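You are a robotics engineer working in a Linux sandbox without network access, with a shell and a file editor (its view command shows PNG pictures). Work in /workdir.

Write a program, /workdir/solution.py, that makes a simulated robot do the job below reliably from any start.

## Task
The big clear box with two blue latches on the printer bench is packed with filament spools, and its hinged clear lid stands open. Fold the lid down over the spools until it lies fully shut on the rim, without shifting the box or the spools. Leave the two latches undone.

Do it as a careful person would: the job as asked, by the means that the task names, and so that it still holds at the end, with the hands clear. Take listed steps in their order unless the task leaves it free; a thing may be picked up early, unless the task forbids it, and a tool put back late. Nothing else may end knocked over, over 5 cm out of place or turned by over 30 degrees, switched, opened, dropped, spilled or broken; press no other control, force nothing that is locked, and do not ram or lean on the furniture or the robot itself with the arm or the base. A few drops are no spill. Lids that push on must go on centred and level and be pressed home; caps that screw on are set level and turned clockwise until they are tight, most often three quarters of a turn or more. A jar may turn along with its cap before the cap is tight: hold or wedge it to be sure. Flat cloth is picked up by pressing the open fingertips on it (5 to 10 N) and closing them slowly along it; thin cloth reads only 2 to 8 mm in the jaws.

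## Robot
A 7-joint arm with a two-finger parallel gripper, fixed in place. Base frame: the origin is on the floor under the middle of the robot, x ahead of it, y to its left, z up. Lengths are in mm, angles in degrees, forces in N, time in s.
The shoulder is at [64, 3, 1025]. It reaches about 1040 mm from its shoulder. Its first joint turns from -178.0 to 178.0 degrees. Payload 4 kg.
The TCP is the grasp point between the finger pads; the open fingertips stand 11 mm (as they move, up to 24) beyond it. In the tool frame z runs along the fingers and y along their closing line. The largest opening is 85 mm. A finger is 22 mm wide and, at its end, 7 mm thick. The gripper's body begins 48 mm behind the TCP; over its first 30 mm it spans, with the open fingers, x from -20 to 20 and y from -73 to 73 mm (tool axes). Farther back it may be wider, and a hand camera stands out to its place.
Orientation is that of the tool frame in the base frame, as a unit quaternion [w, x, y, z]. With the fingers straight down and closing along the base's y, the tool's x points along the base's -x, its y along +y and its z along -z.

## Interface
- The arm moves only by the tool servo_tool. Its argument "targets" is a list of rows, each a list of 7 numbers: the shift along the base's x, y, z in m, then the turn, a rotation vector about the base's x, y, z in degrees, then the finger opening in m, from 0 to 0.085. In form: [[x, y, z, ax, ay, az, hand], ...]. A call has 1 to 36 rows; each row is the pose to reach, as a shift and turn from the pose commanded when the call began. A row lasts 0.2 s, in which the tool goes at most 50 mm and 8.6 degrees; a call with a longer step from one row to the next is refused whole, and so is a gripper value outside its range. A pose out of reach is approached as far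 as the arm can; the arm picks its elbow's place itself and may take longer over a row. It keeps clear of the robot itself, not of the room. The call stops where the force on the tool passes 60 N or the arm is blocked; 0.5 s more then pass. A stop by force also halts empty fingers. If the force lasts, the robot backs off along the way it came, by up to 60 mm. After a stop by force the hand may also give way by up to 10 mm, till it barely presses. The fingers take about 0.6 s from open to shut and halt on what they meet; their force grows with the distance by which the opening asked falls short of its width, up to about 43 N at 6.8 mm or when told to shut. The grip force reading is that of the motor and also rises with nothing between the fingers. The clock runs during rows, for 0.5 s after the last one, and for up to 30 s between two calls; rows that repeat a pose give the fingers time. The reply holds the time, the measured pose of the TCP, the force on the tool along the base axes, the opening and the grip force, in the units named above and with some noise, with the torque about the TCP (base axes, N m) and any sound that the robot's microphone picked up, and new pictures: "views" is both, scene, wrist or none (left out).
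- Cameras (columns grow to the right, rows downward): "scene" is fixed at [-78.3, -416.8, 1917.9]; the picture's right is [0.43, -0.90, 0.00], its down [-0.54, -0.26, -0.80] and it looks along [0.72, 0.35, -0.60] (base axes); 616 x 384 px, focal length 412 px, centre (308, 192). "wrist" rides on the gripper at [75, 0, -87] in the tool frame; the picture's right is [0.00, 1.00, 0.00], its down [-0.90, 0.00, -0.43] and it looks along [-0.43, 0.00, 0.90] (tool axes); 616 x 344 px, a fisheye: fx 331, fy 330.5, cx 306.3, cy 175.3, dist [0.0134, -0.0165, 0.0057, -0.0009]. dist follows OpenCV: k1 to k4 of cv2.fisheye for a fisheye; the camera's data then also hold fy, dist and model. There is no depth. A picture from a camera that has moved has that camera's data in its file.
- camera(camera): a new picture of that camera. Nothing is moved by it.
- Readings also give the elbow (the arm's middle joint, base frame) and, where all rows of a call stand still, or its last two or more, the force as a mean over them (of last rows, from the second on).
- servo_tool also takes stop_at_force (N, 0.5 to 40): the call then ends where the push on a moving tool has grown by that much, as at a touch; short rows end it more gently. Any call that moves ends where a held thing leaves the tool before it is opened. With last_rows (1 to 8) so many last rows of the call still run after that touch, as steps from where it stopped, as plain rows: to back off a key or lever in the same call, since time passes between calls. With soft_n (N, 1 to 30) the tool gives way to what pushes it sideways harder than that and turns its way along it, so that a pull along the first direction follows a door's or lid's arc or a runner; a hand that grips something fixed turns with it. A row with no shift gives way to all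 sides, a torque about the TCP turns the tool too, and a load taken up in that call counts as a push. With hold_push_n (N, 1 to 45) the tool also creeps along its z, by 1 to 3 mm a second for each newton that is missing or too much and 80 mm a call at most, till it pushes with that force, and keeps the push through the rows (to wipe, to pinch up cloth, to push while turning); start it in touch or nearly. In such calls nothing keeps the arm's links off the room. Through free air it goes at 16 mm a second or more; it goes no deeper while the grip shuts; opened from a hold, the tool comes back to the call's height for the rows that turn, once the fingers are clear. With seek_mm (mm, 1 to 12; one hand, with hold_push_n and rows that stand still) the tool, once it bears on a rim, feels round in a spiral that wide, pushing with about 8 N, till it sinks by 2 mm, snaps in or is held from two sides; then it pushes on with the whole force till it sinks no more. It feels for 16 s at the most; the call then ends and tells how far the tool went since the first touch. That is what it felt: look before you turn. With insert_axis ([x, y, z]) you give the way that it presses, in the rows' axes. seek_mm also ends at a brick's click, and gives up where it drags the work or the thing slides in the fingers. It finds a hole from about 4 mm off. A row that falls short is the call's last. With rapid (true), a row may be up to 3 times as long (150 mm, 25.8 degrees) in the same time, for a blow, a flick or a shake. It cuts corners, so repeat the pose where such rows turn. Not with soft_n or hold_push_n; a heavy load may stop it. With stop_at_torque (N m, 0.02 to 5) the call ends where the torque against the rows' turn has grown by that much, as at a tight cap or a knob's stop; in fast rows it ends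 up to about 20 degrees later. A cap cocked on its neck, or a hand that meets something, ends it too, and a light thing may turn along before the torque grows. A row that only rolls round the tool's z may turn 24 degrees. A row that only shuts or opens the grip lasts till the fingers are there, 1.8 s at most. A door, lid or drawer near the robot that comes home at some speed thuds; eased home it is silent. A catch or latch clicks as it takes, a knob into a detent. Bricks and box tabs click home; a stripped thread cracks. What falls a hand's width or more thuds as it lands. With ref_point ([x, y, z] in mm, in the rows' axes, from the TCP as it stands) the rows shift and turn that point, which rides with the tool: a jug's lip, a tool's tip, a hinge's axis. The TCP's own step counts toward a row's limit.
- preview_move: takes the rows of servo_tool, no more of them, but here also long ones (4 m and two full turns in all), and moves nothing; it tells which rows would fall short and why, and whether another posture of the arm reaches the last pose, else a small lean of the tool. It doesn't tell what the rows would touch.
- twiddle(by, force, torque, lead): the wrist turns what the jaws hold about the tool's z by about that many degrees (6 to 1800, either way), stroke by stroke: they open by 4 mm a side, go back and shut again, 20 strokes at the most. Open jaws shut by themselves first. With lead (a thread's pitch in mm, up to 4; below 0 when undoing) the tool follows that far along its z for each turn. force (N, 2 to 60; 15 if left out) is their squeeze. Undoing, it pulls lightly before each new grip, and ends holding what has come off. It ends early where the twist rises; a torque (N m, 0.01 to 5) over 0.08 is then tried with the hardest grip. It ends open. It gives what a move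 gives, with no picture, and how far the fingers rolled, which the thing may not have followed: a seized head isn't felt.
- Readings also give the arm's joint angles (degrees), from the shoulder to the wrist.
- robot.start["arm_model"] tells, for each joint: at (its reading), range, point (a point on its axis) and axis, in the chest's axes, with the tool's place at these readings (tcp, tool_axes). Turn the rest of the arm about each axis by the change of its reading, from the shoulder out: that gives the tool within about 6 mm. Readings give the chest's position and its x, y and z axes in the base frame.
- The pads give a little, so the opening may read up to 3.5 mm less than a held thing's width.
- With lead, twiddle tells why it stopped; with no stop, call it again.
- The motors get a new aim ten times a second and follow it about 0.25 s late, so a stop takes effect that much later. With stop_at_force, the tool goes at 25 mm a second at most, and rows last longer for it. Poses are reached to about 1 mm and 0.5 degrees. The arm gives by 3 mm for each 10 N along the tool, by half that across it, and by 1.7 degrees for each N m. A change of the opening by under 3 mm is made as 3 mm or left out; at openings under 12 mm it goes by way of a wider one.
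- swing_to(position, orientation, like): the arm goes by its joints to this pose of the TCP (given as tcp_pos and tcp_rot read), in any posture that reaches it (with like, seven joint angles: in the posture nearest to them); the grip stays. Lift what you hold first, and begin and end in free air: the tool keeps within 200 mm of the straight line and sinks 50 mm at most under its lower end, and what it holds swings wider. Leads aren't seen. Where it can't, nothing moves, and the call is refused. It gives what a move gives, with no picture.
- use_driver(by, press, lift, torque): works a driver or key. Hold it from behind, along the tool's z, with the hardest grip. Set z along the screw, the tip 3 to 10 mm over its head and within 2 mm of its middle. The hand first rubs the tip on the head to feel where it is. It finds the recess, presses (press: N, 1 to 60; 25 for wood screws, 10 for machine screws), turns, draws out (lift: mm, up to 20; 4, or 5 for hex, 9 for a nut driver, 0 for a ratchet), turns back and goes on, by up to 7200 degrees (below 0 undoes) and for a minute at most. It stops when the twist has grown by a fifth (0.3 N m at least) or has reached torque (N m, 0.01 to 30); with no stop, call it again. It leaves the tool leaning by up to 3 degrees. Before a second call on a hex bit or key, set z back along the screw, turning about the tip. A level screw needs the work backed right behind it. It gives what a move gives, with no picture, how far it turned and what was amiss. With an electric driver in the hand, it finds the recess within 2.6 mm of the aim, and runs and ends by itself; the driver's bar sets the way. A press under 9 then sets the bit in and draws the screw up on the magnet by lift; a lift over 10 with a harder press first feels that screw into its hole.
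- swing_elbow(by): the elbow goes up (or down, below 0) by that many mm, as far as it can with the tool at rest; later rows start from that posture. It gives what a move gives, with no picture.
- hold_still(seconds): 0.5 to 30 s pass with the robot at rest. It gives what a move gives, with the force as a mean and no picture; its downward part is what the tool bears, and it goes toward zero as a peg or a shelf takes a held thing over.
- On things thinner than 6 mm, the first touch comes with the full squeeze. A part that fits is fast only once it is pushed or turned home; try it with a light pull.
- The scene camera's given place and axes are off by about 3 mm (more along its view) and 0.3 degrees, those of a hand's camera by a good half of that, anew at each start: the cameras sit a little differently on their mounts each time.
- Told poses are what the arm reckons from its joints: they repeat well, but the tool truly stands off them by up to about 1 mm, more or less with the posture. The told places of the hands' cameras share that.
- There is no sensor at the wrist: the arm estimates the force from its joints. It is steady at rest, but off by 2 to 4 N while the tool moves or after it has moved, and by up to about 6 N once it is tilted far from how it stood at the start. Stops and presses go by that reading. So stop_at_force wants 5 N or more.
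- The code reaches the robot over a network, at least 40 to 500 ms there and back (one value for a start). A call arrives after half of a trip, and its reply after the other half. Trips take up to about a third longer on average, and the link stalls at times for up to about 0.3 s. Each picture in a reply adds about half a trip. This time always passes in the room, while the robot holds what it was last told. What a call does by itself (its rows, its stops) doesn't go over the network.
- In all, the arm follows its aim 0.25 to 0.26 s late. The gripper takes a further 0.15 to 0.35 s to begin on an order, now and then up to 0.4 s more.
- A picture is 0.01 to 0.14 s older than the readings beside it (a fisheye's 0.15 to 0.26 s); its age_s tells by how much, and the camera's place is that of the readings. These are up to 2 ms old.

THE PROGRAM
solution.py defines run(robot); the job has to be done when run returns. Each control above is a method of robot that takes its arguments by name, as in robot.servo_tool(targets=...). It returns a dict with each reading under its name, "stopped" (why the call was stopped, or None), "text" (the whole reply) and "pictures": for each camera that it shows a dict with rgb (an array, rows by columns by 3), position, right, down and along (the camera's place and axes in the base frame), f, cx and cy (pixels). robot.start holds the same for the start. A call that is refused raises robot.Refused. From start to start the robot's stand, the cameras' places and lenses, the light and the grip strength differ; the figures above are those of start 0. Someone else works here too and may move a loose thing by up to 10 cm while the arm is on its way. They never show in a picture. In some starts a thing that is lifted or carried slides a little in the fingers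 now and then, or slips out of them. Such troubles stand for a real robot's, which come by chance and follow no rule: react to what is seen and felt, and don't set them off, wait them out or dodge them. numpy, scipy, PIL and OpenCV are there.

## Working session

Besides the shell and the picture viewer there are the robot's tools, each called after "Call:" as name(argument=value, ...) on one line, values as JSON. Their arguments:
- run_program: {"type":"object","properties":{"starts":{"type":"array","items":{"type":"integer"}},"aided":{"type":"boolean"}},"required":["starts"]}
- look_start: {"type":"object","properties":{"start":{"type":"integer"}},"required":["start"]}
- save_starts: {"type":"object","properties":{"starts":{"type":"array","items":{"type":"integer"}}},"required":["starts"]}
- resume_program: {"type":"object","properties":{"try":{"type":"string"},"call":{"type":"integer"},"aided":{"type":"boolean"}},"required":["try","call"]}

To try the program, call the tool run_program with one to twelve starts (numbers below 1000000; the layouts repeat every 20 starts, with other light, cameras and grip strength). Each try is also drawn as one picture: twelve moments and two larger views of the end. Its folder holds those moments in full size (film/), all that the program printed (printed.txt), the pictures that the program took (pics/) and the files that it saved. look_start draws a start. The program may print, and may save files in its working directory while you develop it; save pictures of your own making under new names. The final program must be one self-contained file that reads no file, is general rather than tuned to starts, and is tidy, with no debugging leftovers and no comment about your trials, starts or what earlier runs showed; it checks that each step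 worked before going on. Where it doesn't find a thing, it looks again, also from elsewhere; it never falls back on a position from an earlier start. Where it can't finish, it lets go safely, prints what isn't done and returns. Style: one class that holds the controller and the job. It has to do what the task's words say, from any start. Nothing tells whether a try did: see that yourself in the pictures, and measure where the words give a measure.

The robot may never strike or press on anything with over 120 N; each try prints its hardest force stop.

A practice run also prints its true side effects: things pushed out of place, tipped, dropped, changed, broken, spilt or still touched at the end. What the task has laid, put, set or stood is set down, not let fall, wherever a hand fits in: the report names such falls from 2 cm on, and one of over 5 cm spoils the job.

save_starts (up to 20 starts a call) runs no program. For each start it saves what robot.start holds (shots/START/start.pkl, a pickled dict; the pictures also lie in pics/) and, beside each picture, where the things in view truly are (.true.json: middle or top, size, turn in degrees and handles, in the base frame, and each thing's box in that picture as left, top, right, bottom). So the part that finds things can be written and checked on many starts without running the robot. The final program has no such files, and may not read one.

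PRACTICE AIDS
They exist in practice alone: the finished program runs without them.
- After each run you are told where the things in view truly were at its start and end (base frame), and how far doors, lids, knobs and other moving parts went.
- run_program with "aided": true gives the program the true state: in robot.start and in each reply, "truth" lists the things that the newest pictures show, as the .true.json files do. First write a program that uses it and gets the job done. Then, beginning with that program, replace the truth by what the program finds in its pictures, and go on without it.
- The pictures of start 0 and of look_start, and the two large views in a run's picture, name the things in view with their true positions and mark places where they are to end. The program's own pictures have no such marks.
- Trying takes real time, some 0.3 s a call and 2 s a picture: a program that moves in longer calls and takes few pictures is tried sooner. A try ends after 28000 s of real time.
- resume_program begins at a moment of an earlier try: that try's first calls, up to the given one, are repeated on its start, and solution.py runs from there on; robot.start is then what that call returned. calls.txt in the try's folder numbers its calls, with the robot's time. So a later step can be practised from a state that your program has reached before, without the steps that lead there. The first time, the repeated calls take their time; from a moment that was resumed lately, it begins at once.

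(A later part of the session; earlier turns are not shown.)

```bash
cd /workdir && cat -n main.py
```

```text
     1	"""Fold the lid of the clear filament box shut by its bar handle.
     2	
     3	The two blue latches tell where the box and its hinge are, and the dark handle
     4	tells how far the lid stands open. The jaws enclose the handle loosely, lead it
     5	round the hinge and press it home. The latches are never touched.
     6	
     7	Lengths are in mm, angles in degrees and forces in N. The box frame has its
     8	origin in the middle of the hinge, x toward the front, y along the hinge and z
     9	up. A box pose is [x, y, z, heading of the box's x] in the base frame.
    10	"""
    11	from itertools import combinations
    12	
    13	import cv2
    14	import numpy as np
    15	from scipy.ndimage import map_coordinates
    16	from scipy.optimize import least_squares
    17	from scipy.spatial.transform import Rotation
    18	
    19	UP = np.array([0.0, 0.0, 1.0])
    20	
    21	# Shape of the box. The profile is the side outline (x, z) of an undone latch.
    22	LATCH_SPACING = 380.0
    23	LATCH_WIDTH = 98.0
    24	LATCH_PROFILE = np.array([[357.0, -32.5], [356.2, -37.0], [403.5, -45.5],
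    25	                          [406.5, -28.7], [402.1, -27.9]])
    26	HANDLE_RADIUS = 380.0       # from the hinge to the bar
    27	HANDLE_HALF_SPAN = 40.0
    28	HANDLE_LEG = 22.0
    29	HANDLE_BEND = 10.0
    30	BAR_THICKNESS = 10.0
    31	
    32	# The hand.
    33	WRIST_TO_TCP = 310.0
    34	CAMERA_TILT = 25.5          # of the camera's axis toward the fingers
    35	CAMERA_AXIS_OFFSET = 163.0  # of that axis from the wrist point
    36	JAWS_WIDE = 85.0
    37	JAWS_APPROACH = 32.0
    38	JAWS_LOOSE = BAR_THICKNESS + 4.0
    39	HOLD_PITCH = ((0.0, 40.0), (31.0, 24.0))  # lid angles, and the fingers' pitch at them
    40	HOLD_BACK = 12.0            # TCP behind the bar, so that the tips spare the lid
    41	CLEAR_BACK = 85.0           # TCP behind the bar, so that the hand is clear of it
    42	
    43	SEARCH_SWEEP = ((0.0, 48.0), (55.0, 48.0), (25.0, 30.0), (-15.0, 42.0))  # pan, pitch
    44	ATTEMPTS = 3
    45	NEARLY_SHUT = 3.0
    46	PRESS_AIM = -5.0            # past shut, since the hand gives as it presses
    47	SHUT_TOLERANCE = 1.5
    48	PRESS_FORCES = (8.0, 16.0, 28.0, 40.0)
    49	
    50	
    51	class LidCloser:
    52	    """The controller and the job. A step that fails raises RuntimeError."""
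    53	
    54	    def __init__(self, robot):
    55	        self.robot = robot
    56	        self.reply = robot.start
    57	        self.adopt_measured_pose()
    58	        self.shoulder = np.add(self.reply["chest position"],
    59	                               self.reply["arm_model"]["point"][1])
    60	        self.ahead = self.heading(self.position - self.shoulder)
    61	        # The jaws close vertically at this roll, on the side the last joint has room for.
    62	        self.side_roll = -90.0 if self.reply["joint angles"][6] > 0 else 90.0
    63	        # The wrist point from which the hand looks round, high and near the robot.
    64	        self.lookout = (self.shoulder + 600.0 * UP
    65	                        + self.pointing(self.ahead, 0.0).apply([0.0, 0.0, 125.0]))
    66	        self.box = None
    67	        self.back = None        # how far the TCP is behind the handle's arc, while on it
    68	        self.taken_at = None    # the lid's angle when it was taken, while it is held
    69	        self.clicked = False
    70	
    71	    # ---------------------------------------------------------------- the job
    72	
    73	    def run(self):
    74	        """Shut the lid, starting over with a fresh look if a step fails."""
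    75	        if self.succeeds(self.raise_hand):
    76	            for _ in range(ATTEMPTS):
    77	                if self.succeeds(self.shut_lid):
    78	                    print("Done: the lid lies shut and the hand is clear.")
    79	                    return
    80	                if not self.succeeds(self.withdraw):
    81	                    break
    82	        print("Not done: the lid could not be shut and confirmed.")
    83	
    84	    def succeeds(self, step):
    85	        try:
    86	            step()
    87	        except (RuntimeError, self.robot.Refused) as trouble:
    88	            print(f"Step {step.__name__} failed: {trouble}")
    89	            return False
    90	        return True
    91	
    92	    def shut_lid(self):
    93	        self.find_box()
    94	        self.take_handle(self.find_lid_angle())
    95	        self.lower_lid()
    96	        self.press_home()
    97	        self.let_go()
    98	        self.confirm_shut()
    99	        self.withdraw()
   100	
   101	    def raise_hand(self):
   102	        """Rise clear of the rim, tipping the fingers forward to ease the wrist."""
   103	        right = self.pointing(self.ahead, 0.0).apply([0.0, 1.0, 0.0])
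   104	        tip = Rotation.from_rotvec(18.0 * right, degrees=True)
   105	        self.move(self.position + 110.0 * UP, tip * self.rotation, JAWS_WIDE)
   106	
   107	    def find_box(self):
   108	        """Look round for the pair of latches, then measure each in a view of its own."""
   109	        pictures = [self.look_out(self.ahead, 48.0, self.side_roll)]
   110	        for pan, pitch in SEARCH_SWEEP:
   111	            pictures += [self.look_out(self.ahead + pan, pitch), self.picture("scene")]
   112	            rough = self.fit_box(pictures, least_overlap=0.6)
   113	            if rough is None:
   114	                continue
   115	            latches = [self.latch_corners(rough, side).mean(axis=0) for side in (-1, 1)]
   116	            latches.sort(key=lambda latch: abs(self.heading(latch - self.lookout) - self.ahead))
   117	            close_ups = [self.look_at(latch) for latch in latches]
   118	            box = self.fit_box(close_ups, least_overlap=0.8)
   119	            if box is not None:
   120	                self.box = box
   121	                return
   122	            pictures = close_ups
   123	        raise RuntimeError("the two blue latches were not found")
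   124	
   125	    def find_lid_angle(self):
   126	        """Search the handle's arc from above, then from lower down in front."""
   127	        heading = self.box[3] + 180.0 + self.slant()
   128	        rotation = self.pointing(heading, 20.0)
   129	        eye = self.bar_position(60.0) - self.pointing(heading, 54.0).apply([0.0, 0.0, 180.0])
   130	        self.move(eye - rotation.apply(self.camera_mount()), rotation, JAWS_WIDE)
   131	        angle = self.lid_angle_in(self.picture("wrist"))
   132	        self.move(*self.hand_pose(57.0, CLEAR_BACK), JAWS_APPROACH)
   133	        self.back = CLEAR_BACK
   134	        for station in (45.0, 25.0, 5.0):
   135	            if angle is None:
   136	                self.travel(self.arc(station), JAWS_APPROACH)
   137	                angle = self.lid_angle_in(self.picture("wrist"))
   138	        if angle is None:
   139	            raise RuntimeError("the lid's handle was not found")
   140	        return angle
   141	
   142	    def take_handle(self, angle):
   143	        """Straddle the bar, feel that it is there, and loosen the jaws so it can turn."""
   144	        self.travel(self.arc(angle), JAWS_APPROACH)
   145	        self.back = HOLD_BACK
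   146	        if self.travel(self.line(*self.hand_pose(angle, HOLD_BACK), 5.0), JAWS_APPROACH, touch=8.0):
   147	            raise RuntimeError("the fingers met something on the way to the handle")
   148	        width = self.set_jaws(0.0)
   149	        if abs(width - BAR_THICKNESS) > 4.0:
   150	            raise RuntimeError(f"the jaws shut to {width:.1f} mm, which is not the handle")
   151	        self.taken_at = angle
   152	        self.set_jaws(JAWS_LOOSE)
   153	        if angle > SHUT_TOLERANCE:
   154	            self.clicked = False
   155	
   156	    def lower_lid(self):
   157	        if self.hand_angle() > NEARLY_SHUT:
   158	            if self.travel(self.arc(NEARLY_SHUT), JAWS_LOOSE, touch=30.0):
   159	                raise RuntimeError("the lid met resistance on its way down")
   160	
   161	    def press_home(self):
   162	        """Ease the lid onto the rim, pressing harder only while it has not clicked."""
   163	        for force in PRESS_FORCES:
   164	            path = self.line(*self.hand_pose(PRESS_AIM, HOLD_BACK), 1.5)
   165	            if not self.travel(path, JAWS_LOOSE, touch=force):
   166	                raise RuntimeError("the lid was not felt to land on the rim")
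   167	            if self.clicked:
   168	                return
   169	
   170	    def let_go(self):
   171	        """Open the jaws and draw back. A lid held halfway would fall, so it goes back up first."""
   172	        if self.taken_at is not None and self.hand_angle() > NEARLY_SHUT:
   173	            self.travel(self.arc(self.taken_at), JAWS_LOOSE, touch=30.0)
   174	        self.taken_at = None
   175	        if self.back == HOLD_BACK:
   176	            self.set_jaws(JAWS_APPROACH)
   177	            away = self.rotation.apply([0.0, 0.0, HOLD_BACK - CLEAR_BACK])
   178	            self.travel(self.line(self.position + away, self.rotation, 10.0), JAWS_APPROACH)
   179	            self.back = CLEAR_BACK
   180	
   181	    def confirm_shut(self):
   182	        """See that the lid has stayed down now that it is free."""
   183	        for station in (0.0, 4.0, 8.0):
   184	            self.travel(self.arc(station), JAWS_WIDE)
   185	            angle = self.lid_angle_in(self.picture("wrist"))
   186	            if angle is not None and angle <= SHUT_TOLERANCE:
   187	                return
   188	        raise RuntimeError("the lid was not seen to lie shut")
   189	
   190	    def withdraw(self):
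   191	        """Let go and rise in front of the lid, outside the handle's arc."""
   192	        self.let_go()
   193	        if self.back is not None:
   194	            self.travel(self.arc(40.0), JAWS_APPROACH)
   195	            self.back = None
   196	
   197	    # --------------------------------------------------------------- geometry
   198	
   199	    @staticmethod
   200	    def heading(vector):
   201	        return np.degrees(np.arctan2(vector[1], vector[0]))
   202	
   203	    @staticmethod
   204	    def pointing(heading, pitch, roll=0.0):
   205	        """Tool orientation, pitch below level; without roll the camera is on top."""
   206	        return Rotation.from_euler("ZYZ", [heading, 90.0 + pitch, 180.0 + roll], degrees=True)
   207	
   208	    @staticmethod
   209	    def from_box(box, points):
   210	        cos, sin = np.cos(np.radians(box[3])), np.sin(np.radians(box[3]))
   211	        return box[:3] + np.dot(points, [[cos, sin, 0.0], [-sin, cos, 0.0], UP])
   212	
   213	    def from_lid(self, angle, points):
   214	        """Where points, given in the box frame for a shut lid, are at this lid angle."""
   215	        return self.from_box(self.box, Rotation.from_euler("y", -angle, degrees=True).apply(points))
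   216	
   217	    def bar_position(self, angle):
   218	        return self.from_lid(angle, [HANDLE_RADIUS, 0.0, 0.0])
   219	
   220	    def latch_corners(self, box, side):
   221	        across = side * LATCH_SPACING / 2 + LATCH_WIDTH * np.array([-0.5, 0.0, 0.5])
   222	        return self.from_box(box, [[x, y, z] for y in across for x, z in LATCH_PROFILE])
   223	
   224	    def slant(self):
   225	        """How far the hand turns from square to the box toward the arm's own direction."""
   226	        bearing = self.heading(self.bar_position(30.0) - self.shoulder)
   227	        return np.clip(((bearing - self.box[3]) % 360.0 - 180.0) / 2, -35.0, 35.0)
   228	
   229	    def hand_pose(self, angle, back):
   230	        """The pose with the jaws across the bar and the TCP that far behind it."""
   231	        rotation = (self.pointing(self.box[3] + 180.0, np.interp(angle, *HOLD_PITCH))
   232	                    * Rotation.from_euler("XZ", [self.slant() / 2, self.side_roll], degrees=True))
   233	        return self.bar_position(angle) - rotation.apply([0.0, 0.0, back]), rotation
   234	
   235	    def hand_angle(self):
   236	        """The lid angle at which the hand stands on the handle's arc."""
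   237	        bar = self.position + self.rotation.apply([0.0, 0.0, self.back]) - self.box[:3]
   238	        return np.degrees(np.arctan2(bar[2], np.hypot(bar[0], bar[1])))
   239	
   240	    def camera_mount(self):
   241	        """The hand camera's place in the tool frame."""
   242	        start = self.robot.start
   243	        offset = np.subtract(start["pictures"]["wrist"]["position"], start["tcp_pos"])
   244	        return Rotation.from_quat(np.roll(start["tcp_rot"], -1)).inv().apply(offset)
   245	
   246	    # ----------------------------------------------------------------- motion
   247	
   248	    def adopt_measured_pose(self):
   249	        self.position = np.array(self.reply["tcp_pos"], dtype=float)
   250	        self.rotation = Rotation.from_quat(np.roll(self.reply["tcp_rot"], -1))
   251	
   252	    def line(self, position, rotation, step):
   253	        """Poses on the straight way from the commanded pose."""
   254	        shift = position - self.position
   255	        turn = (rotation * self.rotation.inv()).as_rotvec()
   256	        count = 1 + int(max(np.linalg.norm(shift) / step, np.degrees(np.linalg.norm(turn)) / 7.0))
   257	        return [(self.position + part * shift, Rotation.from_rotvec(part * turn) * self.rotation)
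   258	                for part in np.arange(1, count + 1) / count]
   259	
   260	    def arc(self, angle):
   261	        """Poses round the hinge, from where the hand stands to this lid angle."""
   262	        begin = self.hand_angle()
   263	        angles = np.linspace(begin, angle, 2 + int(abs(angle - begin) / 2.5))
   264	        poses = [self.hand_pose(between, self.back) for between in angles]
   265	        return self.line(*poses[0], 20.0) + poses[1:]
   266	
   267	    def travel(self, poses, opening, touch=None, may_fall_short=False):
   268	        """Go through the poses. Returns whether a touch of that force ended the move."""
   269	        poses = poses + poses[-1:] * 2
   270	        guard = {} if touch is None else {"stop_at_force": touch}
   271	        for first in range(0, len(poses), 36):
   272	            stretch = poses[first:first + 36]
   273	            rows = [np.r_[(position - self.position) / 1000.0,
   274	                          (rotation * self.rotation.inv()).as_rotvec(degrees=True),
   275	                          opening / 1000.0].tolist() for position, rotation in stretch]
   276	            self.reply = self.robot.servo_tool(targets=rows, **guard)
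   277	            self.clicked |= "click" in str(self.reply.get("heard", ""))
   278	            self.position, self.rotation = stretch[-1]
   279	            stopped = self.reply["stopped"]
   280	            if stopped:
   281	                self.adopt_measured_pose()
   282	                if guard and "force" in stopped:
   283	                    return True
   284	                raise RuntimeError(stopped)
   285	            if "out of reach" in self.reply["text"]:
   286	                self.adopt_measured_pose()
   287	                if may_fall_short or np.linalg.norm(self.position - poses[-1][0]) < 3.0:
   288	                    return False
   289	                raise RuntimeError("the arm fell short of its aim")
   290	        return False
   291	
   292	    def move(self, position, rotation, opening, may_fall_short=False):
   293	        """A straight move through free air."""
   294	        self.adopt_measured_pose()
   295	        self.travel(self.line(position, rotation, 30.0), opening, may_fall_short=may_fall_short)
   296	
   297	    def set_jaws(self, opening):
   298	        self.travel([(self.position, self.rotation)] * 3, opening)
   299	        return self.reply["grip_width"]
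   300	
   301	    def picture(self, camera):
   302	        return self.robot.camera(camera=camera)["pictures"][camera]
   303	
   304	    def look_out(self, heading, pitch, roll=0.0):
   305	        """Turn the hand about the lookout point, as far as the arm can, and take a picture."""
   306	        rotation = self.pointing(heading, pitch, roll)
   307	        position = self.lookout + rotation.apply([0.0, 0.0, WRIST_TO_TCP])
   308	        self.move(position, rotation, JAWS_WIDE, may_fall_short=True)
   309	        return self.picture("wrist")
   310	
   311	    def look_at(self, point):
   312	        way = point - self.lookout
   313	        dip = np.degrees(np.arcsin(np.array([-way[2], CAMERA_AXIS_OFFSET]) / np.linalg.norm(way)))
   314	        return self.look_out(self.heading(way), np.clip(dip.sum() - CAMERA_TILT, 25.0, 55.0))
   315	
   316	    # ----------------------------------------------------------------- vision
   317	
   318	    @staticmethod
   319	    def lens(picture, off_axis):
   320	        """Distance from the picture's centre, in focal lengths, of a ray (radians off axis)."""
   321	        if picture.get("model") == "fisheye":
   322	            return off_axis * np.polyval([*picture["dist"][::-1], 1.0], off_axis ** 2)
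   323	        return np.tan(off_axis)
   324	
   325	    def project(self, picture, points):
   326	        """Pixel (column, row) of points in the base frame."""
   327	        axes = np.column_stack([picture["right"], picture["down"], picture["along"]])
   328	        seen = (points - picture["position"]) @ axes
   329	        aside = np.linalg.norm(seen[..., :2], axis=-1, keepdims=True) + 1e-9
   330	        spread = self.lens(picture, np.minimum(np.arctan2(aside, seen[..., 2:]), 1.4))
   331	        focal = [picture["f"], picture.get("fy", picture["f"])]
   332	        return seen[..., :2] / aside * spread * focal + [picture["cx"], picture["cy"]]
   333	
   334	    def ray(self, picture, pixel):
   335	        """Direction in the base frame in which a pixel looks."""
   336	        focal = [picture["f"], picture.get("fy", picture["f"])]
   337	        x, y = (pixel - [picture["cx"], picture["cy"]]) / focal
   338	        spread = np.hypot(x, y) + 1e-9
   339	        table = np.linspace(0.0, 1.4, 200)
   340	        off_axis = np.interp(spread, self.lens(picture, table), table)
   341	        aside = (x * picture["right"] + y * picture["down"]) / spread
   342	        return np.cos(off_axis) * picture["along"] + np.sin(off_axis) * aside
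   343	
   344	    @staticmethod
   345	    def centroid(outline):
   346	        moments = cv2.moments(outline)
   347	        return np.array([moments["m10"], moments["m01"]]) / max(moments["m00"], 1e-9)
   348	
   349	    @staticmethod
   350	    def overlap(first, second):
   351	        """Intersection over union of two convex outlines."""
   352	        areas = cv2.contourArea(first), cv2.contourArea(second)
   353	        shared = np.clip(cv2.intersectConvexConvex(first, second)[0], 0.0, min(areas))
   354	        return shared / (sum(areas) - shared)
   355	
   356	    @staticmethod
   357	    def blue_patches(picture):
   358	        """Convex outlines of solid blue patches, cut at several depths of blue."""
   359	        red, green, blue = cv2.split(cv2.GaussianBlur(np.float32(picture["rgb"]), (0, 0), 0.8))
   360	        blueness = (blue - red) / (blue + red + 20.0) * (blue > 1.12 * green)
   361	        patches = []
   362	        for level in (0.15, 0.24, 0.36):
   363	            mask = cv2.morphologyEx(np.uint8(blueness > level), cv2.MORPH_OPEN, np.ones((3, 3)))
   364	            contours = cv2.findContours(mask, cv2.RETR_EXTERNAL, cv2.CHAIN_APPROX_SIMPLE)[0]
   365	            for contour in sorted(contours, key=cv2.contourArea)[-10:]:
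   366	                outline = cv2.convexHull(np.float32(contour))
   367	                if cv2.contourArea(contour) > max(80.0, 0.8 * cv2.contourArea(outline)):
   368	                    patches.append(outline)
   369	        return patches
   370	
   371	    def latch_outline(self, picture, box, side):
   372	        return cv2.convexHull(np.float32(self.project(picture, self.latch_corners(box, side))))
   373	
   374	    def box_guesses(self, views):
   375	        """Poses that put the latches, level and rightly spaced, on the rays to two patches."""
   376	        rays = []
   377	        for picture, patches in views:
   378	            middles = []
   379	            for middle in map(self.centroid, patches):
   380	                if all(np.linalg.norm(middle - other) > 2.0 for other in middles):
   381	                    middles.append(middle)
   382	            rays += [(picture["position"], self.ray(picture, middle)) for middle in middles]
   383	        # Each downward ray as its point on the floor and its shift per mm of height.
   384	        lines = [(eye - way * eye[2] / way[2], way / way[2]) for eye, way in rays if way[2] < -0.2]
   385	        latch_x, latch_z = LATCH_PROFILE.mean(axis=0)
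   386	        for (foot_a, slope_a), (foot_b, slope_b) in combinations(lines, 2):
   387	            gap, growth = foot_a - foot_b, slope_a - slope_b
   388	            heights = np.roots([growth @ growth, 2 * gap @ growth, gap @ gap - LATCH_SPACING ** 2])
   389	            for height in heights[np.isreal(heights)].real:
   390	                middle = (foot_a + foot_b + height * (slope_a + slope_b)) / 2
   391	                if 250.0 < np.linalg.norm(middle - self.shoulder) < 900.0:
   392	                    front = np.cross(gap + height * growth, UP) / LATCH_SPACING
   393	                    front *= np.sign(front @ (self.shoulder - middle))
   394	                    yield np.r_[middle - latch_x * front - latch_z * UP, self.heading(front)]
   395	
   396	    def latch_matches(self, views, box, least_overlap):
   397	        """(overlap, side, picture, patch) wherever a latch of this box falls on a patch."""
   398	        matches = []
   399	        for picture, patches in views:
   400	            for side in (-1, 1):
   401	                outline = self.latch_outline(picture, box, side)
   402	                overlaps = [self.overlap(outline, patch) for patch in patches]
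   403	                if max(overlaps, default=0.0) >= least_overlap:
   404	                    matches.append((max(overlaps), side, picture, patches[np.argmax(overlaps)]))
   405	        return matches
   406	
   407	    def fit_box(self, pictures, least_overlap):
   408	        """The box pose that best explains the blue patches; None unless both latches show."""
   409	        views = [(picture, self.blue_patches(picture)) for picture in pictures]
   410	
   411	        def support(box):
   412	            return sum(match[0] ** 3 for match in self.latch_matches(views, box, 0.4))
   413	
   414	        def misses(box):
   415	            return np.concatenate([
   416	                self.centroid(self.latch_outline(picture, box, side)) - self.centroid(patch)
   417	                for _, side, picture, patch in matches])
   418	
   419	        guess = max(self.box_guesses(views), key=support, default=None)
   420	        if guess is None:
   421	            return None
   422	        matches = self.latch_matches(views, guess, least_overlap - 0.1)
   423	        if len({match[1] for match in matches}) < 2:
   424	            return None
   425	        box = guess + least_squares(lambda change: misses(guess + change - 100.0),
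   426	                                    np.full(4, 100.0), diff_step=1e-3, loss="soft_l1").x - 100.0
   427	        sides = {match[1] for match in self.latch_matches(views, box, least_overlap)}
   428	        return box if len(sides) == 2 else None
   429	
   430	    @staticmethod
   431	    def handle_spine():
   432	        """Points along the middle of the bent handle, in the box frame for a shut lid."""
   433	        bend_x, bend_y = HANDLE_RADIUS - HANDLE_BEND, HANDLE_HALF_SPAN - HANDLE_BEND
   434	        half = ([(HANDLE_RADIUS, y) for y in np.arange(1.0, bend_y, 2.0)]
   435	                + [(bend_x + HANDLE_BEND * np.cos(turn), bend_y + HANDLE_BEND * np.sin(turn))
   436	                   for turn in np.linspace(0.0, np.pi / 2, 8)]
   437	                + [(x, HANDLE_HALF_SPAN)
   438	                   for x in np.arange(HANDLE_RADIUS - HANDLE_LEG + 4.0, bend_x, 2.0)])
   439	        return np.array([[x, side * y, 0.0] for x, y in half for side in (-1, 1)])
   440	
   441	    def handle_edge(self, picture, angle):
   442	        """Pixels on the handle's outline at this lid angle, and their outward normals."""
   443	        spine = self.from_lid(angle, self.handle_spine())
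   444	        centres = self.project(picture, spine)
   445	        radii = picture["f"] * BAR_THICKNESS / 2 / np.linalg.norm(spine - picture["position"], axis=1)
   446	        turns = np.radians(np.arange(0.0, 360.0, 15.0))
   447	        normals = np.tile(np.column_stack([np.cos(turns), np.sin(turns)]), (len(spine), 1, 1))
   448	        rims = centres[:, None] + radii[:, None, None] * normals
   449	        outer = (np.linalg.norm(rims[:, :, None] - centres, axis=-1) / radii).min(axis=-1) > 0.99
   450	        return rims[outer], normals[outer]
   451	
   452	    def handle_match(self, picture):
   453	        """(score, lid angle) at which the handle's outline best encloses something dark."""
   454	        light = np.log(cv2.GaussianBlur(np.float32(picture["rgb"]).mean(axis=2), (0, 0), 0.8) + 10.0)
   455	        along, across = (grid.ravel() for grid in np.mgrid[-9.0:9.1:1.5, -3.5:3.6:0.5])
   456	        nudged = np.column_stack([np.full(along.size, HANDLE_RADIUS), along, across])
   457	        best = (0.0, 0.0)
   458	        for angle in np.arange(-3.0, 92.0):
   459	            middle = self.project(picture, self.bar_position(angle))
   460	            if np.any(middle < 10.0) or np.any(middle > np.subtract(light.shape[::-1], 10.0)):
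   461	                continue
   462	            edge, normals = self.handle_edge(picture, angle)
   463	            shifts = self.project(picture, self.from_lid(angle, nudged)) - middle
   464	            outside, inside = (
   465	                map_coordinates(light, (edge + reach * normals + shifts[:, None]).T[::-1],
   466	                                order=1, mode="nearest") for reach in (2.0, -2.0))
   467	            scores = np.tanh((outside - inside) / 0.3).mean(axis=0)
   468	            top = np.argmax(scores)
   469	            best = max(best, (scores[top], angle + np.degrees(across[top] / HANDLE_RADIUS)))
   470	        return best
   471	
   472	    def lid_angle_in(self, picture):
   473	        score, angle = self.handle_match(picture)
   474	        return angle if score > 0.6 else None
   475	
   476	
   477	def run(robot):
   478	    LidCloser(robot).run()
```

```bash
cd /workdir && ls; ls runs | tail -20; cat showlog.py; cat mk.py; cat devtail.py
```

```text
aided1.py
cal.py
crop.py
devtail.py
fitm.py
geo.py
hook1.py
kin.py
main.py
mk.py
off1.py
pics
runs
sheet.py
shots
showlog.py
solution.py
start0
tab.py
006_start0
006_start1
006_start11
006_start12
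006_start15
006_start2
007_start11
007_start14
007_start16
007_start17
007_start2
007_start3
007_start4
007_start9
008_start0
008_start1
008_start2
009_start0
009_start1
009_start2
import pickle,sys
for d in sys.argv[1:]:
    print(d)
    for tag,r in pickle.load(open(d+'/log.pkl','rb')):
        if ':camera' in tag: continue
        ex=[l for l in r['text'].split('\n') if l.split(':')[0] not in ('time','tcp_pos','tcp_rot','force','moment','mean force','grip_width','grip_force','joint angles','elbow','chest position','chest axes',"joints allow a turn about the tool's z of")]
        print(tag,r['time'],[round(x) for x in r['tcp_pos']],'F',r['force'],'g',r['grip_width'],'J',[round(x) for x in r['joint angles']],'E',[round(x) for x in r['elbow']],[e[-60:] for e in ex])
import sys
open('solution.py','w').write(open('main.py').read()+open('devtail.py').read().replace('#HOOK',open(sys.argv[1]).read() if len(sys.argv)>1 else ''))


import pickle, inspect
class Proxy:
    def __init__(s, robot):
        s.r = robot; s.start = robot.start; s.Refused = robot.Refused; s.log = [('start', robot.start)]
    def __getattr__(s, name):
        def call(**kw):
            r = getattr(s.r, name)(**kw)
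            tag = [f.function for f in inspect.stack(0)[1:6] if f.function not in ('travel', 'move', 'picture')][0]
            s.log.append((tag + ('' if name == 'servo_tool' else ':' + name), r)); return r
        return call
class Dev(LidCloser):
    def fit_box(self, pictures, least_overlap):
        b = super().fit_box(pictures, least_overlap)
        print('box', None if b is None else (b.round(1).tolist(), [round(float(m[0]), 2) for m in self.latch_matches([(p, self.blue_patches(p)) for p in pictures], b, .4)])); return b
    def handle_match(self, p):
        m = super().handle_match(p); print('handle', np.round(m, 2)); return m
#HOOK
def run(robot):
    p = Proxy(robot)
    try:
        Dev(p).run()
    finally:
        pickle.dump(p.log, open('log.pkl', 'wb'))
        for t, r in p.log:
            for l in r['text'].split('\n'):
                if any(w in l for w in ('leant', 'heard', 'reach', 'blocked')): print(t, l)
```

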